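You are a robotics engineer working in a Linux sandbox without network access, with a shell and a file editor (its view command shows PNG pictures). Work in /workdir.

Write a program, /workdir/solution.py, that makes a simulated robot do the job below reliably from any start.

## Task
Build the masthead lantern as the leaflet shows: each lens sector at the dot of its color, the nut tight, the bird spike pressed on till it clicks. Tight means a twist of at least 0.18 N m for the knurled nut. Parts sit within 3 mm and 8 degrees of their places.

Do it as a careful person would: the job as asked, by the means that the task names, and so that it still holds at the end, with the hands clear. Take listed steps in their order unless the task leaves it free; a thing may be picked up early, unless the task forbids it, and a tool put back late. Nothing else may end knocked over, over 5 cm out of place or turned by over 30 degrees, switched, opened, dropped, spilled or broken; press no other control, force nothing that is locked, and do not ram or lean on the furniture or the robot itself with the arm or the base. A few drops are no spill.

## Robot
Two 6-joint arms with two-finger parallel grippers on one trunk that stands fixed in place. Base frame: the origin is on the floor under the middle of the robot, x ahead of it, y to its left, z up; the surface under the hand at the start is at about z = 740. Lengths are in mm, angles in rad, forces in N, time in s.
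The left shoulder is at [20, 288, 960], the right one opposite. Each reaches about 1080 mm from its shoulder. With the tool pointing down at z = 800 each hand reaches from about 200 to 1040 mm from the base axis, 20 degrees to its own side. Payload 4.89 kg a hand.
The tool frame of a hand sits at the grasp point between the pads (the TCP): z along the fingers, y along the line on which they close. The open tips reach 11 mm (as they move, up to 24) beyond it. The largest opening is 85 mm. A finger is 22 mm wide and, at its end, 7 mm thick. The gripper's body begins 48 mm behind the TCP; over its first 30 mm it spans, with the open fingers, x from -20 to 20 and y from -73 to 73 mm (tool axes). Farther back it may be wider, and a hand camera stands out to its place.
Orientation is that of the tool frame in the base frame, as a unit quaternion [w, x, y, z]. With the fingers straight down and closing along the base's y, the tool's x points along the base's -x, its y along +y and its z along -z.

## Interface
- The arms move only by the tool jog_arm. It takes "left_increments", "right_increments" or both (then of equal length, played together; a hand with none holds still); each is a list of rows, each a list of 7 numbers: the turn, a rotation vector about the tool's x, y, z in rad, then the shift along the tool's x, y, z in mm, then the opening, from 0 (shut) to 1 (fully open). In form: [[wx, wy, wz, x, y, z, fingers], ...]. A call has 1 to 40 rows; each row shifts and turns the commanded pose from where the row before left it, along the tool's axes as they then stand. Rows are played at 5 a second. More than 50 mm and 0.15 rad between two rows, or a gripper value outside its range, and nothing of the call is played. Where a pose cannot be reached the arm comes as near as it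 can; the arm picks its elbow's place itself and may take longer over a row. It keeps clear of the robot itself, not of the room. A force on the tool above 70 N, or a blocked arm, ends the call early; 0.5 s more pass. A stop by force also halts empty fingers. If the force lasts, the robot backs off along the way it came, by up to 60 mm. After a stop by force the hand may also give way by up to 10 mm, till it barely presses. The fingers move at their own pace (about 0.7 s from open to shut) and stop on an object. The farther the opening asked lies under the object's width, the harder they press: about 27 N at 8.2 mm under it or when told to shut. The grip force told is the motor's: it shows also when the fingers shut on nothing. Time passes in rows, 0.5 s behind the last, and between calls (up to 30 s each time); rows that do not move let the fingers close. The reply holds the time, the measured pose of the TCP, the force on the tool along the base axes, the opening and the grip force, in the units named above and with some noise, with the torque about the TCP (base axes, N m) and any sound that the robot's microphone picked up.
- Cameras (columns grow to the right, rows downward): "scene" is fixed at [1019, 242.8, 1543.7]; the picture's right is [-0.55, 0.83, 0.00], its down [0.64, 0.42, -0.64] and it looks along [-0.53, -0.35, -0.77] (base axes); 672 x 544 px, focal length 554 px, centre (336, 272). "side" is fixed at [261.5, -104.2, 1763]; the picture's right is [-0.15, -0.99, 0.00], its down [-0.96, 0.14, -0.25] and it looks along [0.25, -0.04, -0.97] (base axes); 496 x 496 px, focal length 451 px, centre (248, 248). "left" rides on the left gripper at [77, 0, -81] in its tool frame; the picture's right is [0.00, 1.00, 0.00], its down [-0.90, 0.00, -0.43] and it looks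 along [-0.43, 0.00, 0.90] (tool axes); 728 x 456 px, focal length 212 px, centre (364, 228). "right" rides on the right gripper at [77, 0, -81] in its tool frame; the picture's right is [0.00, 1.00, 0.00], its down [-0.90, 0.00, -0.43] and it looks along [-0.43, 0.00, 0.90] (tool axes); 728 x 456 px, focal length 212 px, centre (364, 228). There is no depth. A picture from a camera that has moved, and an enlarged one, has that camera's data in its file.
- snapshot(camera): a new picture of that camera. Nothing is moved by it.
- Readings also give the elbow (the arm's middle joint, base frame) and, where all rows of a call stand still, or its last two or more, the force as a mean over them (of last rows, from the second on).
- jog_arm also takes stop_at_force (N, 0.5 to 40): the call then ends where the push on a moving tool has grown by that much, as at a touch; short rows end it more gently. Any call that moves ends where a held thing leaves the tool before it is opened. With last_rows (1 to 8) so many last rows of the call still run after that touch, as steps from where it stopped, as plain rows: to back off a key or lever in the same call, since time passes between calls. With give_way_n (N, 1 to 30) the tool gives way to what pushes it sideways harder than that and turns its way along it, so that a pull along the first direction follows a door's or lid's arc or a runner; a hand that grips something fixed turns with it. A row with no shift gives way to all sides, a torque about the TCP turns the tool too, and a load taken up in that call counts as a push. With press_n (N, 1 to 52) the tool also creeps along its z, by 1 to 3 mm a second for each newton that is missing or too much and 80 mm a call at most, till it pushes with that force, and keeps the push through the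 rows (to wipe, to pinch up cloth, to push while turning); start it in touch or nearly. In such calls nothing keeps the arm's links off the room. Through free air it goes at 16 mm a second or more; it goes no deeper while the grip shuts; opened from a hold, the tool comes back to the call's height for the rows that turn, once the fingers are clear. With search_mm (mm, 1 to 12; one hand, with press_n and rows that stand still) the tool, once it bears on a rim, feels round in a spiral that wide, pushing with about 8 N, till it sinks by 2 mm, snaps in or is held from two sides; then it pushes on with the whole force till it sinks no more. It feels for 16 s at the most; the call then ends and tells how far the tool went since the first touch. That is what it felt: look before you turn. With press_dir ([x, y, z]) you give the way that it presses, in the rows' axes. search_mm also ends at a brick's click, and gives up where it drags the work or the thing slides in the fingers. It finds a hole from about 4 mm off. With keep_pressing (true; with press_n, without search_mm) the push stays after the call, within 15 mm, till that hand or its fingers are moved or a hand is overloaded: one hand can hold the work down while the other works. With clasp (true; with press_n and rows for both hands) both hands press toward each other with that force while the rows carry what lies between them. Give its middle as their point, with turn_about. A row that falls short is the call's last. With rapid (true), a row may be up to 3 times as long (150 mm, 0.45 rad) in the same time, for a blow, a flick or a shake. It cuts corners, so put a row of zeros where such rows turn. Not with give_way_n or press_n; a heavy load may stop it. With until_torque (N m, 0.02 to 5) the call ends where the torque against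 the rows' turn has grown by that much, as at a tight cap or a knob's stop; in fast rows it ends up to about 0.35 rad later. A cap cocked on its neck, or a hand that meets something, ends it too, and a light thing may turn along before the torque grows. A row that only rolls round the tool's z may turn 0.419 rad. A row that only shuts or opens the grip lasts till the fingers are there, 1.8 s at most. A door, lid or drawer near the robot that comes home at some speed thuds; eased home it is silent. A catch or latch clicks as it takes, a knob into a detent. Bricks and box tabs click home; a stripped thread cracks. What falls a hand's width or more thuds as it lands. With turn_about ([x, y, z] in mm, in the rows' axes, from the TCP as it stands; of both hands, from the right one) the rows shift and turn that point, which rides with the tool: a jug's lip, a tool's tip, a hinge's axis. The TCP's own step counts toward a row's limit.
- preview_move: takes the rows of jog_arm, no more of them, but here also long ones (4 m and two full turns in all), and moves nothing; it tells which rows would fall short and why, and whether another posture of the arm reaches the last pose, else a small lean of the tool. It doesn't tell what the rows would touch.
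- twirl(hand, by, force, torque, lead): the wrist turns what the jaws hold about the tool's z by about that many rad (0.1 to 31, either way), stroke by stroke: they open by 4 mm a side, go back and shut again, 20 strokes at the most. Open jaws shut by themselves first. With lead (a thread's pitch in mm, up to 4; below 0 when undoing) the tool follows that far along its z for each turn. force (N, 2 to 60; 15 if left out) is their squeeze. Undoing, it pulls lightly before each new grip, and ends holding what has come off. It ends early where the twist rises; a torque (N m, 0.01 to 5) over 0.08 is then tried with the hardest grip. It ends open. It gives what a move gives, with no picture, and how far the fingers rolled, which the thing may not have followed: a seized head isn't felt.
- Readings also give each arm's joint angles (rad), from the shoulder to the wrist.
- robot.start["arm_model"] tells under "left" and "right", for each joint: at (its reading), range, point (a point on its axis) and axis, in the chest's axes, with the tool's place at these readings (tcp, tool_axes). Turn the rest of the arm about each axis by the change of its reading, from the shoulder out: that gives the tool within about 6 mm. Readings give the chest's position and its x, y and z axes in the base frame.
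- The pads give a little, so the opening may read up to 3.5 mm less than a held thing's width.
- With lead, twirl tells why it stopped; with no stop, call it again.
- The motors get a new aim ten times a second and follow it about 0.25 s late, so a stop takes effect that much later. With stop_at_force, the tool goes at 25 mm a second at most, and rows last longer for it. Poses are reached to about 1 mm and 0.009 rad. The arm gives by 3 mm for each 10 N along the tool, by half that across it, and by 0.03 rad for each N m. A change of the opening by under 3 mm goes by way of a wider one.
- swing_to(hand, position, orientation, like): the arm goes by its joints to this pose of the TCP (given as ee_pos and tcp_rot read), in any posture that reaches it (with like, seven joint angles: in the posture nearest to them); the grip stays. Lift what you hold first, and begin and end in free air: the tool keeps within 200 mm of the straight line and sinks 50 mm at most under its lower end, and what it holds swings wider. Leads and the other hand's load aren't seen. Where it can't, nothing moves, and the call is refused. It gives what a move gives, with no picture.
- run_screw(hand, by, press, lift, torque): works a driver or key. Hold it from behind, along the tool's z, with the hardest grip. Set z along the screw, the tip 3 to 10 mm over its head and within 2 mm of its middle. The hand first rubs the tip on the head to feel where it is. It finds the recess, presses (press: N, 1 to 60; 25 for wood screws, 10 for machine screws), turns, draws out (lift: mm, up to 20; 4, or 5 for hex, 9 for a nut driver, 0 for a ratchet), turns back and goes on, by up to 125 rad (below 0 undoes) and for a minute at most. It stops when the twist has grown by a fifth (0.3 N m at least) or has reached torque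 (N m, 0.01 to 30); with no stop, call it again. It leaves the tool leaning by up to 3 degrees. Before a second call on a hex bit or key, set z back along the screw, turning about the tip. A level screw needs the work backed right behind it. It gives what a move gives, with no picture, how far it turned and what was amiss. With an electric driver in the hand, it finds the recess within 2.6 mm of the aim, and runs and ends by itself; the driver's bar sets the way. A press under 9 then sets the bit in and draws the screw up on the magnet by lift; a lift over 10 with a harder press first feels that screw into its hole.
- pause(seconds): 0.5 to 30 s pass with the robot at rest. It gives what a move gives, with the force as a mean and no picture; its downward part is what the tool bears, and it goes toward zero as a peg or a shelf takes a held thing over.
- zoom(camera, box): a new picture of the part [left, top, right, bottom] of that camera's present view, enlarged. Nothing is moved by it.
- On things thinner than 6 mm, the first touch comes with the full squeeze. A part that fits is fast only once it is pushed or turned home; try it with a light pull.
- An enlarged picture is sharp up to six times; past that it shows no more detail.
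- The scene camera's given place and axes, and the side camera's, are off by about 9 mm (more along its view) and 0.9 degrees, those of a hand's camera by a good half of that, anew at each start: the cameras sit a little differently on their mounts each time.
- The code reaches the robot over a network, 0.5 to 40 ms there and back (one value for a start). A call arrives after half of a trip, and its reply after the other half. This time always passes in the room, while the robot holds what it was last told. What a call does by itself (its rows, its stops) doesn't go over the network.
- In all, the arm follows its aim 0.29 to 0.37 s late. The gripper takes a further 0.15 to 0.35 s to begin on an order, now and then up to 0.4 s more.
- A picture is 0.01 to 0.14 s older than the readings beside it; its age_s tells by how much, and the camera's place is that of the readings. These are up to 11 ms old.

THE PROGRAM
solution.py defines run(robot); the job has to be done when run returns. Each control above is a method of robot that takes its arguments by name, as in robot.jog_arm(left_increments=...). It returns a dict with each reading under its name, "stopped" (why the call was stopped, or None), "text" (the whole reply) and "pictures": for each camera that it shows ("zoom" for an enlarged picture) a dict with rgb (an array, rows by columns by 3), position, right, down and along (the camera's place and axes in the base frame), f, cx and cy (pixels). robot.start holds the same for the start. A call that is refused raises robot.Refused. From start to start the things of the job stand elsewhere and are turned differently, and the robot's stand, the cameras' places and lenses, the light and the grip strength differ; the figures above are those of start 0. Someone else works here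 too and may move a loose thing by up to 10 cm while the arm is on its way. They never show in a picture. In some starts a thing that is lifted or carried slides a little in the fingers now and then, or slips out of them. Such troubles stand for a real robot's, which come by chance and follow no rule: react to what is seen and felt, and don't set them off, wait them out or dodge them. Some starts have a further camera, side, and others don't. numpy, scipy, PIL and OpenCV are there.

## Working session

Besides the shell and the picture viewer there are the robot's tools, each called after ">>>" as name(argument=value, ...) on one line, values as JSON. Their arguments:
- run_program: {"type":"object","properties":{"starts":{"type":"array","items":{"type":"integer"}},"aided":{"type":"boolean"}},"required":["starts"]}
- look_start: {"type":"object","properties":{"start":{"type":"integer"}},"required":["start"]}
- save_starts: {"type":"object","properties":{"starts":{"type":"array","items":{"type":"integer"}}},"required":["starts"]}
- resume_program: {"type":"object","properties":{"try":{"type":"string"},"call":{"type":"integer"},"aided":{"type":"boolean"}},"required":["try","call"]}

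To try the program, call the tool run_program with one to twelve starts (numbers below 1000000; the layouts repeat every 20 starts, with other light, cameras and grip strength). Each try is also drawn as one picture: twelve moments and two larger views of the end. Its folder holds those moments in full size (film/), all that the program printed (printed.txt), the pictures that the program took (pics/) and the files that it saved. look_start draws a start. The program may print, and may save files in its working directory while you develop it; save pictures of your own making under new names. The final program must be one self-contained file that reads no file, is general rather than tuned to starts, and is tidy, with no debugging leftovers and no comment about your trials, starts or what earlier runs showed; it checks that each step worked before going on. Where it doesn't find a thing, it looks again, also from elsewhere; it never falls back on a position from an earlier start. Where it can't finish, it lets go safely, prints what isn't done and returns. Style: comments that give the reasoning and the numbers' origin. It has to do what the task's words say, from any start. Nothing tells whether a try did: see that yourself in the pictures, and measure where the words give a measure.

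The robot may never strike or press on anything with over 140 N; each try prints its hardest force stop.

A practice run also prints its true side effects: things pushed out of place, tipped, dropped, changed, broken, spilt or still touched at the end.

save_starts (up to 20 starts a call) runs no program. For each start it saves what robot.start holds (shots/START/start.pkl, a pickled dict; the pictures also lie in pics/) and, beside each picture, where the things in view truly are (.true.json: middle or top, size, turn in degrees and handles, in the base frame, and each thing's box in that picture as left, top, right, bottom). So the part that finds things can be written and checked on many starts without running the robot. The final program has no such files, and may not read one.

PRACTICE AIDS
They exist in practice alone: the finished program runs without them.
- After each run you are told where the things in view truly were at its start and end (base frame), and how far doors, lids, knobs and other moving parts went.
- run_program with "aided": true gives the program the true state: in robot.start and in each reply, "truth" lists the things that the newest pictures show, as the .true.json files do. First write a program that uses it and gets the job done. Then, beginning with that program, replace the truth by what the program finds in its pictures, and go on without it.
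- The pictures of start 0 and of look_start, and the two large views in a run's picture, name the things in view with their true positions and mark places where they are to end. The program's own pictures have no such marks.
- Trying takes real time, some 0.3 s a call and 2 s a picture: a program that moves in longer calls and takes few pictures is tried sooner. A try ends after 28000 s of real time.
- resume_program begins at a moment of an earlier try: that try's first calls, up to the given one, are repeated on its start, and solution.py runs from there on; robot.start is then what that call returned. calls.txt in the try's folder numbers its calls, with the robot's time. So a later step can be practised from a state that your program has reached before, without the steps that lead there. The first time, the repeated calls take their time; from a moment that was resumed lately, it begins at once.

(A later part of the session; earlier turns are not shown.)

```bash
cd /workdir/dev; sed -n 275,700p job.py
```

```text
                return
        raise Trouble(f"the {arm.side} camera cannot be calibrated")

    def wide_views(self, point):
        for shift in ((0, 0), (-110, 0), (0, 130), (110, 0), (0, -130)):
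            yield View(self.look_from_above(point[:2] + shift, 290), self.arm.mount, self.arm.table_tint)

    def search_base(self):
        """A thing is moved by 100 mm at most."""
        for view in self.wide_views(self.base.pos):
            found = detect_base(view, self.table_z, lambda spot: apart(spot, self.base.pos) < 200)
            if found:
                self.base = self.grounded(found[1])
                return
        raise Trouble("the lantern base is no longer to be seen")

    def recognise(self, part, middle, fallen=True):
        """The part's pose from a picture taken close to where its middle should be, or None."""
        view = self.view(middle, 55)
        found = self.sightings(view, part, fallen)[:4]
        if fallen and found and found[0][0] < 0.7:
            propped = [prop_up(view, part.kind, pose, self.table_z) for _, pose in found]
            found += [(share - 0.12, pose) for share, pose in propped]
        share, pose = max(found, key=lambda item: item[0], default=(0, None))
        return pose if share > 0.5 else None

    def look_closely(self, part, middle, yaw=None):
        """The same from straight above, with the TCP 90 mm over the part if there is room. Beside the lantern the
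        hand is turned toward it, which puts the camera on the free side."""
        if apart(middle, self.base.pos) < 80:
            inward = self.base.pos - middle
            yaw = self.arm.nearest_yaw(np.arctan2(inward[1], inward[0]), middle)
        elif yaw is None:
            yaw = self.arm.facing(middle)
        self.go_and_look(self.clear_of_things(Pose(middle + 90 * UP, tool_axes(yaw))))
        return self.recognise(part, middle)

    def search_views(self, part):
        """(arm, view, the support that is worth a close look at once): around where the part last was, then all over
        the table. None in place of a view ends a round, and then fainter sightings get their turn."""
        if part.near is not None:
            yield from ((self.arm, view, 0.55) for view in self.wide_views(part.near))
            yield self.arm, None, 0.35
        for shift in (70, -50):
            views = self.survey(shift)
            self.take_stock([view for _, view in views], part)
            yield from ((arm, view, 0.65) for arm, view in views)
            yield self.arm, None, 0.35

    def take_stock(self, views, lost):
        """Place the other parts anew: the lost one may have knocked one of them away and be where that was."""
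        for other in self.others(lost):
            other.pose, other.near = None, other.middle
        self.identify(views)
        lost.pose = None

    def search(self, part):
        """Look for a lost part on the table; its pose stays None if it isn't there."""
        part.pose, pending, refuted = None, [], []
        for arm, view, enough in self.search_views(part):
            if view:
                pending += [(share, arm, pose.out(part.shape.middle)) for share, pose in self.sightings(view, part)]
                pending.sort(key=lambda sighting: -sighting[0])
            fresh = (sighting for sighting in pending if all(apart(sighting[2], spot) > 25 for spot in refuted))
            for share, arm, middle in islice(fresh, 3):
                if share > enough:
                    self.use(arm)
                    part.pose = self.look_closely(part, middle)
                    if part.pose:
                        return
                    refuted.append(middle)

    def track_base(self, perhaps=None):
        """Measure the base anew with what is built on it, and `perhaps` one more part. Returns the view, or None if
        the base isn't where it was."""
        view, fits = self.view(self.base.pos + 20 * UP, 85), []
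        for extra in {None, perhaps}:
            stack = Stack([(SHAPES["base"], Pose(0 * UP)), (ROD, Pose(10 * UP))]
                          + [(p.shape, p.place) for p in self.parts if (p.seated or p is extra) and not p.sector])
            pose, _ = best_of(view, stack, [self.base], 8, 1)
            pose, _ = fit(view, stack, turn_to_dots(view, pose, deg(40))[0], freedom(2, 2, yaw=0.05))
            fits.append(fit(view, stack, pose, freedom(0.3, 0.3), (2, 1.5)))
        pose, share = max(fits, key=lambda found: found[1])
        pose, _ = fit(view, DOT_SHAPE, pose, freedom(0.7, 0.7, yaw=0.03), (3, 2, 1.5))
        if share < 0.35 or turn_to_dots(view, pose, deg(4))[1] < 0.3:
            return None
        self.base = pose
        return view

    def inspect_base(self, turn=None, perhaps=None):
        """Look at the lantern from above with the empty hand, as it stands or at this turn from straight ahead."""
        for _ in range(3):
            yaw, lean = yaw_and_lean(self.arm.aim.axes)
            if turn is not None:
                yaw, lean = self.arm.facing(self.base.pos) + turn, 0
            self.arm.opening = 85
            self.go_and_look(self.arm.within_reach(Pose(self.base.pos + 205 * UP, tool_axes(yaw, lean))))
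            view = self.track_base(perhaps)
            if view:
                return view
            self.search_base()
        raise Trouble("the lantern base cannot be measured")


# ---------------------------------------------------------------------------------------------------------------------
# Picking up and putting down
# ---------------------------------------------------------------------------------------------------------------------

# What a grip is for: to carry the part into the lantern, to stand it up, or to shift it to a handier place.
MOUNT, RAISE, SHIFT = "mount", "raise", "shift"
# A sector held by its two edges shoots off like a pip if it slips under a hard squeeze. So the fingers are told only
# this much less than its width, which makes about 15 N.
SECTOR_SQUEEZE = 4.5
# A sector is brought in from this far outside its seat, where it hangs over the table and not over the base.
SECTOR_ENTRY = 38


class Handler(Bench):
    def __init__(self, robot):
        super().__init__(robot)
        self.failed_grips = []

    def around(self, part, point, yaw, lean, past=0):
        """The hand with its fingertips `past` mm beyond this point of the part, but clear of the table."""
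        axes = tool_axes(yaw, lean)
        tip = fingertip(part.width(Pose(0 * UP, axes.T @ part.pose.axes)))
        tool = Pose(part.pose.out(np.array(point)) - (tip - past) * axes[:, 2], axes)
        lowest = tool.pos[2] + tip * axes[2, 2] - 11 * abs(axes[2, 0])
        return tool.shifted(UP * max(0, self.table_z + 1 - lowest))

    def top_grips(self, arm, part):
        """(pose, handicap in mm of room) for an upright part. With a sector the hand leans clear of the rod."""
        ways = ([(part.pose.yaw + np.pi, deg(15), 0), (part.pose.yaw, deg(-15), 2)] if part.sector else
                [(arm.facing(part.pose.pos) + turn, 0, 2 * abs(turn)) for turn in deg(np.arange(-105, 106, 15))])
        for yaw, lean, handicap in ways:
            yield self.around(part, (part.edge, 0, TIP_HEIGHT[part.kind]), yaw, lean), handicap

    def side_grips(self, arm, part):
        """The same for a part in any position: across it or by its two ends. A lean of about 40 degrees is best,
        as the hand can then tip the part a quarter turn and stay off the table."""
        pose, ways = part.pose, []
        axis, length = pose.axes[:, 2], 15 if part.kind == "spike" else part.shape.height   # the spike by its cap
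        if abs(axis[2]) > 0.8:
            yaws = pose.yaw + deg(np.arange(0, 360, 180 if part.sector else 30))
        else:
            yaws = np.arctan2(axis[1], axis[0]) + np.array([0, np.pi])
            if part.kind != "spike":
                ways += product(yaws + np.pi / 2, [22 * part.sector], [0.5])
        ways += product(yaws, [part.edge], (0.5, 0.25, 0.75))
        for (yaw, across, share), lean in product(ways, deg(np.arange(-60, 61, 15))):
            # A sector that lies on its edges offers them only right at the table, to fingers that stand straight.
            poor = part.sector and part.tilt(pose) > 2 and across == part.edge
            if not (poor and lean):
                handicap = 3 * abs(abs(lean) - deg(40)) + 8 * abs(share - 0.5) + 20 * poor
                yield self.around(part, (across, 0, share * length), yaw, lean, past=9), handicap

    def seats(self, arm, part, hold):
        """Where the part can be brought on the base: round parts may be turned any way."""
        seat = self.base @ part.place
        if part.sector:
            return [seat]
        ahead = arm.facing(seat.pos) - yaw_and_lean(hold.axes.T)[0]
        return [Pose(seat.pos, spin(UP * (ahead + turn))) for turn in deg([0, 30, -30, 60, -60, 90, -90])]

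    def parking_places(self, arm, part, hold, tool, errand):
        """Free places within both arms' reach. A part that is upside down is tipped past its side, so that it
        cannot fall back; one that is too flat to be set down with the hand aslant is let go a little higher. One
        that is only shifted is set down crosswise, as the wrist can then take it either way round."""
        obstacles = self.obstacles(but=part)
        free = (apart(self.free_spots[:, None], obstacles) - obstacles[:, 2]).min(1)
        score = np.minimum(free, 90) - 0.1 * apart(self.free_spots, np.array([500, 0, 0]))
        lean, tilt = yaw_and_lean(tool.axes)[1], part.tilt(tool @ hold)
        tips = [0] if errand == SHIFT else [tilt, -tilt] if tilt < deg(105) else deg([105, -105])
        turns = deg([0, 40, -40, 80, -80])[::-1 if errand == SHIFT else 1]
        for spot, turn, tip in product(self.free_spots[np.argsort(-score)[:6]], turns, tips):
            axes = tool_axes(turn, lean + tip) @ hold.axes
            if abs(lean + tip) < deg(70) and (errand == SHIFT or part.tilt(Pose(spot, axes)) < max(0.5, tilt - 1)):
                place = Pose(spot - [*(axes @ part.shape.middle)[:2], (part.shape.hull @ axes[2]).min()], axes)
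                higher = self.table_z + 1.5 - arm.hull(place @ hold.inverse(), part.width(hold))[:, 2].min()
                if higher < 8:
                    yield place.shifted(UP * max(higher, 0))

    def destination(self, arm, part, hold, tool, errand):
        """The first place for the part, gripped like this, that the hand can get to, and from where to come in."""
        if errand == MOUNT:
            goals, obstacles = self.seats(arm, part, hold), self.leaflet
            entry = (self.base @ part.place).axes @ [SECTOR_ENTRY * part.sector, 0, ROD_TOP + 14 - part.seat]
        else:
            goals, obstacles = self.parking_places(arm, part, hold, tool, errand), self.obstacles(but=part)
            entry = CARRYING_HEIGHT * UP
        for goal in goals:
            way = [(goal @ hold.inverse()).shifted(by) for by in (0, entry * UP, entry * (1 - UP), entry)]
            if all(arm.reaches(pose) and self.room(arm, pose, part.width(hold) + 16, obstacles) > 3 for pose in way):
                return goal, entry
        return None, entry

    def ranked(self, part, grips):
        """(arm, pose, opening), the roomiest first. Hull and obstacles are drawn wide, so they may overlap by 3 mm.
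        In a tight spot the fingers open less; a grip that has failed goes to the back."""
        options, obstacles = [], self.obstacles(but=part)
        for arm in self.arms:
            for tool, handicap in grips(arm, part):
                if not (arm.reaches(tool) and arm.reaches(tool.shifted(60 * UP))):
                    continue
                handicap += 12 * sum(tool.gap_to(failed) < 25 for failed in self.failed_grips) - 4 * (arm is self.arm)
                for spare in (16, 9):
                    opening = part.width(tool.inverse() @ part.pose) + spare
                    room = self.room(arm, tool, opening, obstacles)
                    if room > -3:
                        options.append((room - handicap + spare, arm, tool, opening))
                        break
        return [option[1:] for option in sorted(options, key=lambda option: -option[0])]

    def plan(self, part):
        """The best grip that leads somewhere, for the arm then at work: pose, opening, kind of grip and errand."""
        tilt = part.tilt(part.pose)
        stages = ([(self.top_grips, MOUNT)] * int(tilt < 0.06)
                  + [(self.top_grips, SHIFT) if tilt < 0.5 else (self.side_grips, RAISE), (self.side_grips, SHIFT)])
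        for grips, errand in stages:
            for arm, tool, opening in self.ranked(part, grips)[:150]:
                hold = tool.inverse() @ part.pose
                goal, entry = self.destination(arm, part, hold, tool, errand)
                if goal:
                    self.use(arm)
                    there = goal @ hold.inverse()
                    if arm.can_visit([tool.shifted(60 * UP), tool, there.shifted(entry), there]):
                        return tool, opening, grips, errand
        return None

    def nudge(self, part):
        """Push a part 45 mm toward free table, with the back of the shut fingers (13 mm thick). False if no hand
        can get behind it."""
        obstacles, options = self.obstacles(but=part), []
        for arm, angle, side in product(self.arms, deg(np.arange(0, 360, 10)), (-np.pi / 2, np.pi / 2)):
            way = heading(angle)
            behind = part.middle + way * (((part.pose.out(part.shape.hull) - part.middle) @ way).min() - 15)
            tool = Pose([*behind[:2], self.table_z + 2 + fingertip(0)], tool_axes(angle + side))
            poses = [tool.shifted(60 * UP), tool, tool.shifted(52 * way)]
            if all(arm.reaches(pose) and self.room(arm, pose, 0, obstacles) > -3 for pose in poses):
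                goal = part.middle + 45 * way
                free = min([99, *apart(self.not_table, goal), *(apart(obstacles, goal) - obstacles[:, 2])])
                options.append((free + 3 * (arm is self.arm), arm, poses, goal))
        for _, arm, (above, tool, end), goal in sorted(options, key=lambda option: -option[0])[:12]:
            self.use(arm)
            if arm.can_visit([above, tool, end]):
                arm.opening = 0
                self.travel(above)
                if not arm.touch(tool.pos - above.pos, 5):
                    arm.touch(end.pos - tool.pos, 3)
                arm.back_off(60 * UP + 0.1 * (tool.pos - end.pos))
                arm.opening, part.near = 85, goal
                part.pose = self.look_closely(part, goal)
                return True
        return False

    def fetch(self, part):
        """Take the part off the table, unless a look from close by shows that it lies otherwise than planned. One
        that no grip fits, or that two have missed, is too close to something and is pushed clear first."""
        plan = self.plan(part)
        if not plan or part.misses >= 2:
            part.misses = 0
            if self.nudge(part):
                return
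            plan = self.plan(part)
        if not plan:
            raise Trouble(f"the {part.name} lies where no hand can take it")
        planned, opening, grips, errand = plan
        self.arm.opening, part.near = opening, part.middle
        try:
            if errand == MOUNT:
                self.travel(planned.shifted(60 * UP))
                part.pose = self.recognise(part, part.near, fallen=False)
            else:
                part.pose = self.look_closely(part, part.near, yaw_and_lean(planned.axes)[0])
            if not part.pose:
                return
            tool = min((tool for tool, _ in grips(self.arm, part)), key=planned.gap_to)
            if planned.gap_to(tool) > 15 or self.room(self.arm, tool, opening, self.obstacles(but=part)) < -4:
                return
            if errand != MOUNT:
                self.travel(tool.shifted(60 * UP))
            self.take(part, tool)
        except Blocked:
            pass
        part.misses = 0 if self.held else part.misses + 1
        if not self.held:
            self.failed_grips.append(planned)
        elif errand != MOUNT:
            self.put_down(errand)

    def take(self, part, tool):
        """Come down around the part and shut the fingers; open them again if they meet something or miss it."""
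        arm, opening = self.arm, self.arm.opening
        drop = max(4, part.pose.out(part.shape.hull)[:, 2].max() + 4 - arm.hull(tool, opening)[:, 2].min())
        if arm.settle(tool.shifted(drop * UP), 0 * UP):
            arm.touch(-drop * UP, 6)
        short = arm.tool.pos[2] - tool.pos[2]
        if short < 3:
            if arm.stopped or abs(short) > 0.6:
                arm.move(arm.aim.shifted(UP * (1 if arm.stopped else -0.8 * short)))
            width = part.width(arm.tool.inverse() @ part.pose)
            arm.grip(width - SECTOR_SQUEEZE if part.sector else 0)
            if self.presses_on(width):
                self.held = part
                return self.note_hold(arm.tool, part.pose)
        self.let_go(opening)

    def let_go(self, opening):
        self.held = None
        self.arm.grip(opening)
        self.arm.back_off(25 * UP)

    def note_hold(self, tool, pose):
        """Across the fingers the part is always in the middle, whatever the camera says."""
        self.hold = tool.inverse() @ pose
        across = self.hold.out(self.held.shape.hull)[:, 1]
        self.hold.pos[1] -= (across.min() + across.max()) / 2

    def measure_hold(self):
        """How the part really sits between the fingers: it may have turned or slid on the way. A slide along the
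        fingers looks much like one across them, so it has to fit clearly better to be believed."""
        self.check_grip()
        shape, turns, pose = self.held.shape, self.held.sector, self.arm.tool @ self.hold
        middle, fits = pose.out(shape.middle), []
        view = self.view(middle, 38)
        for slide in (0, 3, -3, -6, -9):
            poses = [pose.turned(UP * turn, middle).shifted(UP * slide)
                     for turn in deg(np.arange(-20, 21, 4) if turns else [0])]
            found, share = fit(view, shape, best_of(view, shape, poses, 4, 0.7)[0],
                               freedom(1, 1, 1.5 if slide else 0.2, 0.02, 0.1 * turns), (8, 5, 3, 2))
            fits.append((share - 0.15 * bool(slide), found))
        share, pose = max(fits, key=lambda found: found[0])
        if share > 0.45:
            self.note_hold(view.nominal @ self.arm.camera.inverse(), pose)

    def bottom(self):
        """Height of the held part's underside over the table."""
        return (self.arm.tool @ self.hold).pos[2] - self.table_z

    def tool_for(self, goal):
        """The hand's pose that brings the held part there; a tilt too small to be sure of is left alone."""
        tool = goal @ self.hold.inverse()
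        level = Pose(tool.pos, tool_axes(yaw_and_lean(tool.axes)[0], yaw_and_lean(self.arm.aim.axes)[1]))
        return level.shifted(goal.pos - level.out(self.hold.pos)) if level.angle_to(tool) < 0.03 else tool

    def put_down(self, errand):
        """Set the held part on a free spot, and look how it has come to rest."""
        arm, part = self.arm, self.held
        for errand in (errand, SHIFT):
            goal, entry = self.destination(arm, part, self.hold, arm.aim, errand)
            if goal:
                break
        else:
            raise Trouble(f"there is no room to put the {part.name} down")
        self.free_spots = self.free_spots[apart(self.free_spots, goal.pos) > 40]   # should it topple, try elsewhere
        self.travel((goal @ self.hold.inverse()).shifted(entry))
        arm.move(arm.aim.shifted(14 * UP - entry), step=20)
        arm.touch(-16 * UP, 3, 2)
        self.check_grip()
        part.near = (arm.tool @ self.hold).out(part.shape.middle)
        self.let_go(arm.width + 16)
        part.pose = self.look_closely(part, part.near)


# ---------------------------------------------------------------------------------------------------------------------
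# Building
# ---------------------------------------------------------------------------------------------------------------------

# The gripper's body is 48 mm behind the TCP, so with the rod between the fingers the TCP stays this high.
LOWEST_OVER_ROD = ROD_TOP - 48 + 4
# The rod's thread is M6 with a pitch of 1 mm, and the nut comes to rest on its start, 6 mm over the hood.
PITCH, THREAD = 1, 6
# How far over its seat a part may be let go. The low ones slide the rest of the way.
LET_GO_WITHIN = dict(driver=70, core=45, deck=30, anchor=7, hood=7, nut=8, spike=4)
# A part's worst corner may seem this far from its place: the leaflet's 3 mm and a little for the measuring.
SEATED_WITHIN = 3.5
# The task's twist for a tight nut, and the one aimed at: well over it, as the wrist's sensor is noisy by 0.02 N m.
TIGHT, TWIST_AIMED_AT = 0.18, 0.27
# The wrist's roll in one stroke at the nut, half of it to either side of the middle of its range.
STROKE = 4.0


class Builder(Handler):
    nut_twist = 0.0     # the most that the nut has withstood

    def hover_over_base(self, part):
        """Carry the part to the lantern and measure both. Returns the seat, or None if that is out of reach."""
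        for _ in range(4):
            seat, entry = self.destination(self.arm, part, self.hold, self.arm.aim, MOUNT)
            if seat is None:
                return None
            self.travel(self.tool_for(seat).shifted(entry))
            before = self.base
            if self.track_base():
                self.measure_hold()
                return self.base @ before.inverse() @ seat
            self.search_base()
        raise Trouble("the lantern base cannot be measured")

    def thread_on_rod(self, part, seat):
        """True once the part is down the rod as far as the hand can follow it. It is pushed harder where it rubs
        on the way, but not where it stands on the rod's tip."""
        arm, tool = self.arm, self.tool_for(seat)
        arm.settle(tool.shifted(UP * (ROD_TOP + 4 - part.seat)), self.hold.pos)
        self.check_grip()
        lowest = max(self.table_z + LOWEST_OVER_ROD, tool.pos[2] - (3 if part.kind == "spike" else 1))
        for force in (6, 10, 14):
            stopped = arm.touch(UP * (lowest - arm.aim.pos[2]), force)
            self.check_grip()
            height = self.bottom() - part.seat
            if not stopped or height < (8 if part.kind == "nut" else 1) or force > 6 and self.bottom() > ROD_TOP - 3:
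                break
        return height < LET_GO_WITHIN[part.kind]

    def lower_into_groove(self, part, seat):
        """True once the sector's foot is in the groove, with the fingertips down on the posts. It comes down beside
        the base, passes 9 mm over the collar, and is drawn in against the posts, which lines it up."""
        arm, outward = self.arm, seat.axes[:, 0]
        arm.move(self.tool_for(seat).shifted(SECTOR_ENTRY * outward + 40 * UP), step=25)
        self.check_grip()
        stopped = arm.touch(-25 * UP, 5) or arm.touch((3 - SECTOR_ENTRY) * outward, 3)
        self.check_grip()
        if stopped:
            return False
        self.measure_hold()
        arm.move(self.tool_for(seat).shifted(8.5 * UP - 0.5 * outward), step=2)
```

```bash
cd /workdir/dev; ls ..; ls ../runs 2>/dev/null | tail -20; cat lg.py; cat d2.py; cat devwrap.py; cat x_collar.py
```

```text
dev
pics
runs
shots
solution.py
start0
v
038_start56
039_start1013
039_start2034
039_start3055
039_start4076
039_start5097
039_start6118
040_start4076
041_start1
041_start19
041_start2034
041_start3
041_start4076
041_start47
041_start51
041_start57
041_start58
041_start6
041_start6118
041_start8
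import pickle,sys,re,glob,numpy as np
def short(m): return re.sub(r"(left|right) joints allow[^|]*\|?|stopped in |the force on the tool |; the commanded pose.*|\((left|right) hand\)|changed by as much as was asked",'',m)
def load(run): return pickle.load(open(f'/workdir/runs/{run}/log.pkl','rb'))
def runs(first,last=None): return [p.split('/')[-2] for p in sorted(glob.glob('/workdir/runs/*/log.pkl'),key=lambda p:(p.split('/')[-2][:3],int(p.split('start')[-1].split('/')[0]))) if int(first)<=int(p.split('/')[-2][:3])<=int(last or first)]
if __name__=='__main__':
    # lg.py RUN t0 t1 [regex on line] [truth name]
    L=load(sys.argv[1]);t0,t1=float(sys.argv[2]),float(sys.argv[3]);pat=sys.argv[4] if len(sys.argv)>4 else '';name=sys.argv[5] if len(sys.argv)>5 else None;t=0
    for i,e in enumerate(L):
        t=e.get('t',t)
        if not t0<=t<=t1: continue
        a=e.get('args',{});side='left' if any('left' in str(x) for x in list(a)+list(a.values())) else 'right'
        tag=e['tag'].split(':');s=f"{t:.1f} {tag[0]}:{'/'.join(x[:7] for x in tag[1].split('/')[-2:] if x)} "+(e['pic']['file'] if 'pic' in e else '')
        if side+'_ee_pos' in e: s+=f"{side[0]} {e[side+'_ee_pos']} F{e[side+'_force']} w{e[side+'_width']}"
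        s+=' '+(short(e['msg'])[-700 if 'EXC' in e['msg'] else 0:][:700 if e['call']=='note' else 130] if e['call']!='zoom' else '')
        if name and 'truth' in e: s+=' '+' '.join(f"{x['centre']} y{x['yaw']} t{x['tilt']}" for x in e['truth'] if name in x['name'])
        s=re.sub(' +',' ',s.replace(', ',','))
        if re.search(pat,('N ' if e['call']=='note' else '')+s): print(s)
import sys;sys.path.insert(0,'/workdir/dev')
from lg import load,runs,short
from job import *
np.set_printoptions(precision=2,suppress=True,linewidth=170)
def fing(e):
    h=gripper_hull(round(e.get('w',60)));return [Pose(e['pos'],e['axes']).out(h[(h[:,2]>-45)&(h[:,1]*s>=0)]) for s in(-1,1)]
def pic(run,e): return dict(e['pic'],fingers=fing(e),rgb=cv2.imread(f"/workdir/runs/{run}/{e['pic']['file']}")[...,::-1])
def shots(run,pat): 
    import re;return [e for e in load(run) if 'pic' in e and re.search(pat,e['tag'])]
def mkview(run,e):
    p=pic(run,e);v=View(p,e['mount'],e['tint']);v.p=p;return v
def kindof(name):
    for k in SHAPES:
        if k in name.split(): return k
def truths(e,k): return [t for t in e.get('truth',[]) if kindof(t['name'])==k]
def draw(view,items,size=None,centre=None,out=300):
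    im=((view.p['rgb']/255.)**.6*255).astype('u1');s=1;o=np.zeros(2)
    if size:
        c=view.project(centre);h=size*view.scale(centre);s=out/(2*h);o=c-h
        im=cv2.warpAffine(im,np.array([[s,0,-o[0]*s],[0,s,-o[1]*s]]),(out,out),flags=cv2.INTER_CUBIC)
    im=np.ascontiguousarray(im)
    for S,P in items:
        _,px,al=view.trace(S,P);f,_=view.nearest(px,al,1.5)
        for u,g in zip(px,f): cv2.circle(im,tuple(((u-o)*s*16).astype(int)),12,(0,255,0) if g else (255,0,255),-1,cv2.LINE_AA,4)
    return im
def sheet(ims,cols,fn='/workdir/v/a.png'):
    ims=list(ims)+[ims[0]*0]*(-len(ims)%cols)
    cv2.imwrite(fn,np.vstack([np.hstack(ims[i:i+cols]) for i in range(0,len(ims),cols)])[...,::-1])
def text(im,s,y=13): cv2.putText(im,s,(3,y),0,.45,(255,255,0),1,cv2.LINE_AA);return im
_load=load
def load(run):
    L=_load(run);t=0
    for e in L: t=e.setdefault('t',t)
    return L
def load(run):
    L=_load(run);t=0
    for e in L: t=e.setdefault('t',t)
    w={}
    for i,e in enumerate(L):
        if 'left_width' in e: w=e
        if 'side' in e: e['w']=w.get(e['side']+'_width',85)
        if 'pic' in e and not e.get('truth'): e['truth']=next((x['truth'] for x in L[i:] if x.get('truth')),[])
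    return L


# ---- practice logging ----
import pickle, sys, time, traceback, builtins
_run = run
class _Proxy:
    def __init__(s, robot):
        s.r = robot; s.start = robot.start; s.Refused = robot.Refused; s.log = []; s.n = 0; s.t = 0; s.truth = robot.start.get('truth')
    def tag(s):
        f = sys._getframe(2); names = []; part = ''
        while f and f.f_code.co_name not in ('build', 'run'):
            names.append(f.f_code.co_name)
            if f.f_code.co_name in ('advance', 'trial'): part = f.f_locals['part'].kind
            f = f.f_back
        return part + ':' + '/'.join(n for n in names[::-1] if n not in ('advance', 'trial', 'experiment', 'play', 'move', 'picture', 'view', '<listcomp>', 'explore', 'mount', 'wrapper'))
    def __getattr__(s, name):
        def f(**k):
            r = getattr(s.r, name)(**k)
            e = {a: b for a, b in r.items() if a not in ('pictures', 'text')}
            e['msg'] = ' | '.join(l for l in r['text'].split('\n') if not l.startswith(('left_', 'right_', 'chest', 't:')))
            e['call'] = name; e['args'] = {a: (b if not a.endswith('increments') else len(b)) for a, b in k.items()}; e['tag'] = s.tag()
            s.t = r.get('t', s.t)
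            for c, p in (r.get('pictures') or {}).items():
                s.n += 1; fn = f'i{s.n:03d}.jpg'; cv2.imwrite(fn, p['rgb'][..., ::-1], [cv2.IMWRITE_JPEG_QUALITY, 97])
                e['pic'] = {a: b for a, b in p.items() if a != 'rgb'}; e['pic']['file'] = fn
                arm = s.b.arms[k['camera'] == 'right']
                e.update(side=arm.side, mount=arm.mount, tint=arm.table_tint, pos=arm.tool.pos, axes=arm.tool.axes)
            if 'truth' in r: s.truth = r['truth']
            s.log.append(e); return r
        return f
    def note(s, *a, **k):
        s.log.append(dict(call='note', tag=s.tag(), t=s.t, msg=' '.join(str(x) for x in a), **k))
def run(robot):
    global print
    np.set_printoptions(precision=2, suppress=True)
    R = _Proxy(robot); t0 = time.process_time()
    print = R.note
    init = Builder.__init__
    def grab(self, robot): init(self, robot); R.b = self
    Builder.__init__ = grab
    def spy(name, show):
        inner = globals()[name]
        def wrapper(*a, **k):
            out = inner(*a, **k); msg = show(a, out)
            if msg: R.note('#' + name, msg)
            return out
        globals()[name] = wrapper
    def pp(p): return f'{p.pos.round(1)} y{np.degrees(p.yaw):.1f} zz{p.axes[2, 2]:.2f}'
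    spy('detect', lambda a, o: o and a[1] + ' ' + '; '.join(f'{s:.2f} {pp(p)}' for s, p in o[:2]))
    spy('detect_base', lambda a, o: o and f'{o[0]:.2f} {pp(o[1])}')
    spy('adjust', lambda a, o: 'failed' if o[0] is None else f'{len(a[0])} {o[0][:3]} {np.degrees(o[0][3:])} {pp(o[1])} {o[2]:.2f}')
    def spym(name, show):
        inner = getattr(Builder, name)
        def wrapper(self, *a, **k):
            out = inner(self, *a, **k); R.note('#' + name, show(self, a, out), base=(self.base.pos, self.base.axes), hold=self.hold and (self.hold.pos, self.hold.axes)); return out
        setattr(Builder, name, wrapper)
    spym('track_base', lambda b, a, o: f'{bool(o)} {pp(b.base)}')
    spym('measure_hold', lambda b, a, o: f'{b.hold.pos} {pp(b.arm.tool @ b.hold)}')
    spym('plan', lambda b, a, o: 'none none' if not o else f'{b.arm.side} {o[0].pos.round()} {np.degrees(yaw_and_lean(o[0].axes)).round()} w{o[1]:.0f} tilt{np.degrees(a[0].tilt(a[0].pose)):.0f} {o[3]}')
    spym('identify', lambda b, a, o: '; '.join(f'{p.kind} {p.pose and p.middle.round()}' for p in b.parts if not p.seated))
    spym('lower_into_groove', lambda b, a, o: f'{o} {b.bottom():.1f}')
    spym('thread_on_rod', lambda b, a, o: f'{o} {b.bottom():.1f}')
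    spym('out_of_seat', lambda b, a, o: f'{a[0].kind} off {o:.1f}')
    spym('feel_twist', lambda b, a, o: f'{o:.2f} G{b.arm.squeeze}')
    spym('nudge', lambda b, a, o: f'{o}')
    spym('take', lambda b, a, o: f'{bool(b.held)}')
    spym('take_back', lambda b, a, o: f'{a[0].kind} {bool(b.held)}')
    try:
        if 'experiment' in globals(): experiment(R, Builder(R))
        else: _run(R)
    except Exception as e:
        R.note('EXC', traceback.format_exc()); builtins.print('EXC', repr(e)[:80])
    builtins.print('t', round(R.t), 'cpu', round(time.process_time() - t0), 'pics', R.n)
    pickle.dump(R.log, open('log.pkl', 'wb'))

def experiment(R, B):
    keys = {(642, 326, 987, 558, -218, 1080): (2, 7, None), (508, 238, 1079, 543, -140, 1063): (None, 3, 8), (458, 385, 986, 560, -28, 1024): (8, None, 2.5), (630, 351, 982, 619, -195, 987): (4, 9, 3)}
    key = tuple(round(v) for v in [*R.start['left_ee_pos'], *R.start['right_ee_pos']])
    key = next((k for k in keys if norm(np.subtract(k, key)) < 2.5), None)
    if key in keys:
        todo = dict(zip(('red', 'green', 'white'), keys[key])); plain = B.lower_into_groove
        def lower(part, seat):
            out = todo.pop(part.kind, None)
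            if out is None: return plain(part, seat)
            arm, outward = B.arm, seat.axes[:, 0]
            arm.move(B.tool_for(seat).shifted(38 * outward + 40 * UP), step=25)
            arm.touch(-25 * UP, 5); arm.touch((out - 38) * outward, 3); B.check_grip(); B.measure_hold()
            arm.move(B.tool_for(seat).shifted(6.3 * UP + out * outward), step=2); R.note('RELEASE', part.kind, out)
            return True
        B.lower_into_groove = lower
    take, t0 = B.take_nut, []
    def take_nut(*a, **k):
        t0.append(R.t)
        if R.t - t0[0] > 190: raise Trouble('nut time')
        return take(*a, **k)
    B.take_nut = take_nut
    adv = B.advance
    def advance(part):
        if R.t > 1500: raise Trouble('time')
        return adv(part)
    B.advance = advance
    try:
        B.build(); builtins.print('built', B.nut_twist)
    except Trouble as e: builtins.print('Trouble', e)
    B.withdraw()
```

```bash
cd /workdir/dev; for s in 58 2034 3 6 8; do echo == $s; python lg.py 041_start$s 0 9999 'hold_ba|press_d|take_nu|run_dow|feel_tw|tighten|release' base | awk '{print}' | cut -c1-210 | head -24; done
```

```text
== 58
618.3 :hold_ba/inspect #track_base True [514.7 174.8 740.1] y57.5 zz1.00
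618.3 :hold_ba/can_vis every row is in reach [515.0,174.0,807.0] y147.0 t0
624.9 :hold_ba/travel l [463.2,263.1,852.5] F[-0.6,0.6,0.2] w66.5 [515.0,174.0,807.0] y147.0 t0
626.6 :hold_ba/inspect #track_base True [514.8 174.8 740.1] y57.5 zz1.00
629.1 :tighten/hold_ba l [491.9,213.5,794.6] F[0.0,0.0,-0.2] w66.5 [515.0,174.0,807.0] y147.0 t0
631.5 :hold_ba/touch l [501.8,195.6,773.8] F[0.1,-0.1,0.6] w66.5 [515.0,174.0,807.0] y147.0 t0
633.0 :hold_ba/touch l [501.8,195.7,766.0] F[0.7,0.4,1.0] w66.5 row 4 : [515.0,174.0,807.0] y147.0 t0
636.1 :hold_ba/press_d l [500.2,198.9,761.5] F[-5.0,7.8,21.8] w73.8 [515.0,175.0,807.0] y147.0 t0
636.1 :tighten/track_b i084.jpg [515.0,175.0,807.0] y147.0 t0
636.1 :tighten #track_base True [515. 175. 740.1] y57.6 zz1.00
638.5 :tighten r [514.7,175.5,900.2] F[0.6,-0.6,-0.5] w38.2 [515.0,174.0,807.0] y147.0 t0
640.6 :take_nu/grip r [514.9,175.2,901.1] F[0.9,-1.0,0.8] w36.6 [515.0,174.0,807.0] y147.0 t0
642.7 :take_nu/roll r [515.2,175.4,900.8] F[0.0,0.1,0.2] w36.6 [515.0,174.0,807.0] y147.0 t0
644.7 :take_nu/settle r [515.2,175.1,877.7] F[0.4,-0.7,-0.1] w36.6 [515.0,174.0,807.0] y147.0 t0
647.5 :take_nu/grip r [515.3,173.7,878.0] F[-0.1,-4.4,0.9] w26.1 [516.0,174.0,807.0] y147.0 t0
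650.6 :run_dow/roll r [515.8,173.6,877.6] F[0.3,-6.7,0.0] w26.1 [516.0,174.0,807.0] y147.0 t0
653.3 :take_nu/grip r [515.5,173.0,877.5] F[-0.8,-0.1,-0.6] w35.3 [516.0,173.0,807.0] y147.0 t0
657.0 :take_nu/roll r [514.6,175.7,878.5] F[-0.1,0.0,0.3] w35.3 [516.0,173.0,807.0] y147.0 t0
659.0 :take_nu/grip r [515.1,173.5,878.6] F[-1.2,-4.3,0.1] w25.8 [517.0,173.0,807.0] y147.0 t0
662.0 :run_dow/roll r [516.4,173.1,878.1] F[1.2,-4.6,-0.2] w25.3 [516.0,173.0,808.0] y147.0 t1
664.8 :take_nu/grip r [516.3,172.3,877.5] F[-0.5,0.5,-0.3] w36.5 [517.0,172.0,807.0] y147.0 t0
667.8 :take_nu/roll r [515.4,175.7,879.0] F[-0.1,-0.5,-0.9] w36.5 [517.0,172.0,807.0] y147.0 t0
669.1 :take_nu/settle r [514.8,174.2,877.1] F[0.0,0.0,-0.6] w36.5 [517.0,172.0,807.0] y147.0 t0
670.7 :take_nu/settle r [514.8,174.5,877.4] F[-1.9,-0.5,0.0] w36.5 [517.0,172.0,807.0] y147.0 t0
== 2034
649.0 :hold_ba/inspect #track_base True [416.8 109.7 740.2] y8.8 zz1.00
649.0 :hold_ba/can_vis every row is in reach [418.0,110.0,807.0] y99.0 t0
657.4 :hold_ba/travel r [365.2,19.2,851.7] F[0.7,0.6,-0.1] w66.5 [418.0,110.0,807.0] y99.0 t0
659.2 :hold_ba/inspect #track_base True [417.2 109.9 740.2] y8.8 zz1.00
662.0 :tighten/hold_ba r [395.1,72.0,795.5] F[-0.5,-0.2,-0.3] w66.5 [418.0,110.0,807.0] y99.0 t0
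664.3 :hold_ba/touch r [404.7,90.7,774.8] F[-0.3,-0.9,0.2] w66.5 [418.0,110.0,807.0] y99.0 t0
665.9 :hold_ba/touch r [405.7,90.9,765.9] F[0.0,0.7,1.1] w66.5 row 4 : [418.0,110.0,807.0] y99.0 t0
668.4 :hold_ba/press_d r [405.6,91.0,765.4] F[-1.3,-0.9,21.3] w67.6 [418.0,110.0,807.0] y99.0 t0
668.4 :tighten/track_b i085.jpg [418.0,110.0,807.0] y99.0 t0
668.4 :tighten #track_base True [417.2 109.8 740.2] y8.8 zz1.00
670.8 :tighten l [416.3,110.8,900.2] F[0.3,-0.1,-0.1] w38.5 [418.0,110.0,807.0] y99.0 t0
673.0 :take_nu/grip l [415.7,110.6,900.5] F[-1.1,0.0,-0.2] w36.4 [418.0,110.0,807.0] y99.0 t0
675.1 :take_nu/roll l [416.4,111.0,899.8] F[0.2,0.0,0.2] w36.4 [418.0,110.0,807.0] y99.0 t0
677.2 :take_nu/settle l [416.8,111.8,878.5] F[1.0,-0.2,0.7] w36.4 [418.0,110.0,807.0] y99.0 t0
678.9 :take_nu/settle l [416.5,110.6,877.6] F[0.5,0.0,0.2] w36.4 [418.0,110.0,807.0] y99.0 t0
680.6 :take_nu/settle l [417.2,110.7,877.8] F[-0.1,0.1,0.6] w36.4 [418.0,110.0,807.0] y99.0 t0
682.3 :take_nu/settle l [417.2,110.6,877.8] F[-0.1,-0.4,-0.4] w36.4 [418.0,110.0,807.0] y99.0 t0
684.2 :take_nu/grip l [417.6,110.5,878.1] F[2.3,-0.5,-0.4] w25.0 [418.0,110.0,807.0] y99.0 t0
687.7 :run_dow/roll l [417.3,109.6,877.3] F[3.0,-3.6,-0.3] w25.0 [418.0,110.0,807.0] y99.0 t0
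690.4 :take_nu/grip l [417.1,109.5,877.5] F[-0.2,0.2,0.7] w36.5 [418.0,110.0,807.0] y99.0 t0
693.5 :take_nu/roll l [417.4,110.5,877.9] F[1.1,0.1,0.0] w36.5 [418.0,110.0,807.0] y99.0 t0
695.4 :take_nu/grip l [417.6,110.4,878.2] F[2.7,0.6,-0.2] w25.9 [418.0,110.0,807.0] y99.0 t0
698.5 :run_dow/roll l [417.2,109.5,877.2] F[0.1,0.6,0.4] w25.9 [418.0,110.0,807.0] y99.0 t0
700.4 :take_nu/grip l [417.0,109.4,877.3] F[0.0,-0.1,-0.2] w35.9 [418.0,110.0,807.0] y99.0 t0
== 3
703.8 :hold_ba/inspect #track_base True [569.8 154.8 740. ] y87.4 zz1.00
703.8 :hold_ba/can_vis every row is in reach [571.0,155.0,807.0] y177.0 t0
710.2 :hold_ba/travel l [518.8,244.4,851.5] F[0.0,-1.0,0.4] w65.9 [571.0,155.0,807.0] y177.0 t0
711.9 :hold_ba/inspect #track_base True [569.9 154.9 740. ] y87.4 zz1.00
714.5 :tighten/hold_ba l [546.9,195.8,794.5] F[0.2,0.5,0.5] w65.9 [571.0,155.0,807.0] y177.0 t0
716.7 :hold_ba/touch l [557.2,176.2,773.2] F[-0.2,0.9,-0.1] w65.9 [571.0,155.0,807.0] y177.0 t0
718.7 :hold_ba/touch l [557.9,176.7,766.1] F[0.3,-0.3,0.6] w65.9 row 4 : [571.0,155.0,807.0] y177.0 t0
721.8 :hold_ba/press_d l [557.6,177.1,757.3] F[-2.2,0.5,10.8] w79.4 [570.0,155.0,807.0] y177.0 t0
723.3 :release/back_of l [557.3,178.7,763.7] F[-1.7,1.5,2.6] w66.1 row 3 : the held thing left the tool [574.0,149.0,807.0] y178.0 t0
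724.6 :release/back_of l [558.0,177.0,768.7] F[0.5,-0.9,0.1] w65.5 [574.0,149.0,807.0] y178.0 t0
727.4 :release/back_of l [522.1,237.6,839.7] F[-0.1,-0.1,-0.4] w65.5 [574.0,149.0,807.0] y178.0 t0
737.9 :hold_ba/inspect #track_base True [573.9 148. 740. ] y88.0 zz1.00
737.9 :hold_ba/can_vis every row is in reach [574.0,149.0,807.0] y178.0 t0
746.1 :hold_ba/travel r [517.7,65.0,851.8] F[-0.9,0.7,0.1] w66.5 [574.0,149.0,807.0] y178.0 t0
747.8 :hold_ba/inspect #track_base True [573.9 148. 740. ] y87.9 zz1.00
750.4 :tighten/hold_ba r [550.1,106.9,797.1] F[0.7,0.3,0.8] w66.5 [574.0,149.0,807.0] y178.0 t0
752.7 :hold_ba/touch r [561.1,125.9,776.9] F[-0.6,-0.4,-0.7] w66.5 [574.0,149.0,807.0] y178.0 t0
754.3 :hold_ba/touch r [560.1,125.2,765.8] F[0.7,0.4,3.2] w66.5 [574.0,149.0,807.0] y178.0 t0
757.4 :hold_ba/press_d r [560.6,125.0,765.6] F[-1.9,0.8,19.6] w65.9 [574.0,149.0,807.0] y179.0 t0
757.4 :tighten/track_b i087.jpg [574.0,149.0,807.0] y179.0 t0
757.4 :tighten #track_base True [573.7 148.4 740. ] y88.1 zz1.00
760.9 :tighten l [572.9,150.4,901.2] F[-0.2,-1.0,-0.6] w38.0 [574.0,149.0,807.0] y179.0 t0
763.0 :take_nu/grip l [572.6,150.4,901.3] F[0.2,0.2,-0.1] w36.0 [574.0,149.0,807.0] y179.0 t0
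765.0 :take_nu/roll l [573.3,149.2,901.5] F[0.2,-0.3,-0.6] w36.0 [574.0,149.0,807.0] y179.0 t0
== 6
743.1 :hold_ba/inspect #track_base True [285.5 187.2 740.1] y125.8 zz1.00
743.1 :hold_ba/can_vis every row is in reach [285.0,187.0,807.0] y-144.0 t0
752.0 :hold_ba/travel r [233.2,98.0,852.4] F[-0.4,0.0,0.4] w66.4 [285.0,187.0,807.0] y-144.0 t0
753.7 :hold_ba/inspect #track_base True [285.6 187.2 740.1] y125.9 zz1.00
756.6 :tighten/hold_ba r [260.7,147.1,794.5] F[0.4,1.3,0.1] w66.4 [285.0,187.0,807.0] y-144.0 t0
758.9 :hold_ba/touch r [272.5,165.2,773.9] F[0.2,-0.1,0.3] w66.4 [285.0,187.0,807.0] y-144.0 t0
760.5 :hold_ba/touch r [272.4,165.0,765.8] F[-0.2,-0.4,1.2] w66.4 row 4 : [285.0,187.0,807.0] y-144.0 t0
761.6 :hold_ba/press_d r [272.3,165.0,765.6] F[-0.3,-0.9,11.5] w66.6 right hand out of reach,approached as far as the arm can: row 1 (row 1: the arm would meet the robot's body; short by 0.0 mm and [285.0,187.0
763.4 :release/back_of r [272.1,164.9,766.2] F[-0.1,0.0,-0.9] w65.9 row 3 : the held thing left the tool [285.0,187.0,807.0] y-144.0 t0
764.7 :release/back_of r [272.3,165.0,777.8] F[0.2,-0.3,-0.7] w65.9 [285.0,187.0,807.0] y-144.0 t0
767.6 :release/back_of r [237.1,103.8,848.0] F[-0.2,1.2,0.5] w65.9 [285.0,187.0,807.0] y-144.0 t0
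776.7 :hold_ba/inspect #track_base True [285.5 187.2 740.1] y125.8 zz1.00
776.7 :hold_ba/can_vis right hand would fall short: row 7 (row 7: the arm would meet the robot's body; short by 48.0 mm and 0.0 rad; no clear posture rea [285.0,187.0,807.0] y-144.0 t0
779.3 :hold_ba/inspect #track_base True [285.5 187.2 740.1] y125.9 zz1.00
779.3 :hold_ba/can_vis every row is in reach [285.0,187.0,807.0] y-144.0 t0
787.5 :hold_ba/travel r [262.1,91.0,851.6] F[-0.5,0.4,-1.2] w65.9 [285.0,187.0,807.0] y-144.0 t0
789.2 :hold_ba/inspect #track_base True [285.5 187.2 740.1] y125.8 zz1.00
791.8 :tighten/hold_ba r [273.6,142.0,795.0] F[0.1,0.7,0.2] w65.9 [285.0,187.0,807.0] y-144.0 t0
794.1 :hold_ba/touch r [279.2,163.3,775.6] F[0.7,0.0,-0.5] w65.9 [285.0,187.0,807.0] y-144.0 t0
795.8 :hold_ba/touch r [279.0,163.0,766.2] F[-0.5,0.5,1.2] w65.9 row 4 : [285.0,187.0,807.0] y-144.0 t0
798.3 :hold_ba/press_d r [279.3,163.0,765.7] F[-1.7,-1.9,18.5] w67.5 [285.0,187.0,807.0] y-144.0 t0
798.3 :tighten/track_b i089.jpg [285.0,187.0,807.0] y-144.0 t0
798.3 :tighten #track_base True [285.3 187.2 740.1] y125.7 zz1.00
800.8 :tighten l [286.1,185.9,899.9] F[1.0,-0.9,0.9] w38.0 [285.0,187.0,807.0] y-144.0 t0
== 8
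857.4 :hold_ba/inspect #track_base True [508.2 43.8 740.1] y-117.0 zz1.00
857.4 :hold_ba/can_vis every row is in reach [508.0,44.0,807.0] y-27.0 t0
865.0 :hold_ba/travel l [457.1,132.0,851.8] F[-0.6,-0.1,-0.1] w66.0 [508.0,44.0,807.0] y-27.0 t0
866.7 :hold_ba/inspect #track_base True [508.2 43.8 740.1] y-117.0 zz1.00
869.4 :tighten/hold_ba l [486.2,83.2,795.0] F[-0.1,-0.5,-0.7] w66.0 [508.0,44.0,807.0] y-27.0 t0
871.7 :hold_ba/touch l [497.6,64.3,773.6] F[-0.8,0.3,0.1] w66.0 [508.0,44.0,807.0] y-27.0 t0
873.3 :hold_ba/touch l [497.6,64.0,765.8] F[0.1,-1.0,1.3] w66.0 row 4 : [508.0,44.0,807.0] y-27.0 t0
875.8 :hold_ba/press_d l [497.7,63.9,765.3] F[0.1,-0.7,20.0] w68.1 [508.0,44.0,807.0] y-27.0 t0
875.8 :tighten/track_b i098.jpg [508.0,44.0,807.0] y-27.0 t0
875.8 :tighten #track_base True [507.8 43.7 740.1] y-116.4 zz1.00
878.8 :tighten r [507.2,44.4,899.8] F[-0.2,-0.2,-0.7] w38.2 [508.0,44.0,807.0] y-27.0 t0
881.0 :take_nu/grip r [507.4,43.8,900.1] F[-0.4,-0.6,-0.5] w36.3 [508.0,44.0,807.0] y-27.0 t0
883.1 :take_nu/roll r [507.0,44.0,899.9] F[-0.1,-0.2,-0.5] w36.3 [508.0,44.0,807.0] y-27.0 t0
885.1 :take_nu/settle r [507.1,44.5,878.0] F[-0.1,-0.8,1.3] w36.3 [508.0,44.0,807.0] y-27.0 t0
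886.8 :take_nu/settle r [507.5,44.9,877.1] F[0.2,-0.3,1.1] w36.3 [508.0,44.0,807.0] y-27.0 t0
888.5 :take_nu/settle r [507.5,43.9,877.5] F[-0.4,-0.7,0.6] w36.3 [508.0,44.0,807.0] y-27.0 t0
890.5 :take_nu/grip r [507.9,44.0,877.7] F[1.4,0.5,-0.7] w25.8 [508.0,44.0,807.0] y-27.0 t0
893.6 :run_dow/roll r [507.6,44.4,877.1] F[2.0,1.4,-0.1] w25.8 [508.0,44.0,807.0] y-27.0 t0
895.5 :take_nu/grip r [507.5,43.5,877.9] F[-0.2,-0.1,0.0] w36.0 [508.0,44.0,807.0] y-27.0 t0
898.5 :take_nu/roll r [507.1,44.4,878.5] F[0.6,0.2,0.5] w36.0 [508.0,44.0,807.0] y-27.0 t0
900.4 :take_nu/grip r [507.1,44.5,877.6] F[0.5,2.7,0.2] w25.2 [508.0,44.0,807.0] y-27.0 t0
904.5 :run_dow/roll r [507.7,43.8,876.8] F[0.6,1.1,-2.1] w25.2 [508.0,44.0,807.0] y-27.0 t0
907.7 :take_nu/grip r [507.2,43.7,877.9] F[0.0,0.2,-0.1] w36.5 [508.0,44.0,807.0] y-27.0 t0
910.9 :take_nu/roll r [508.0,43.8,877.4] F[0.7,-0.8,0.7] w36.5 [508.0,44.0,807.0] y-27.0 t0
```

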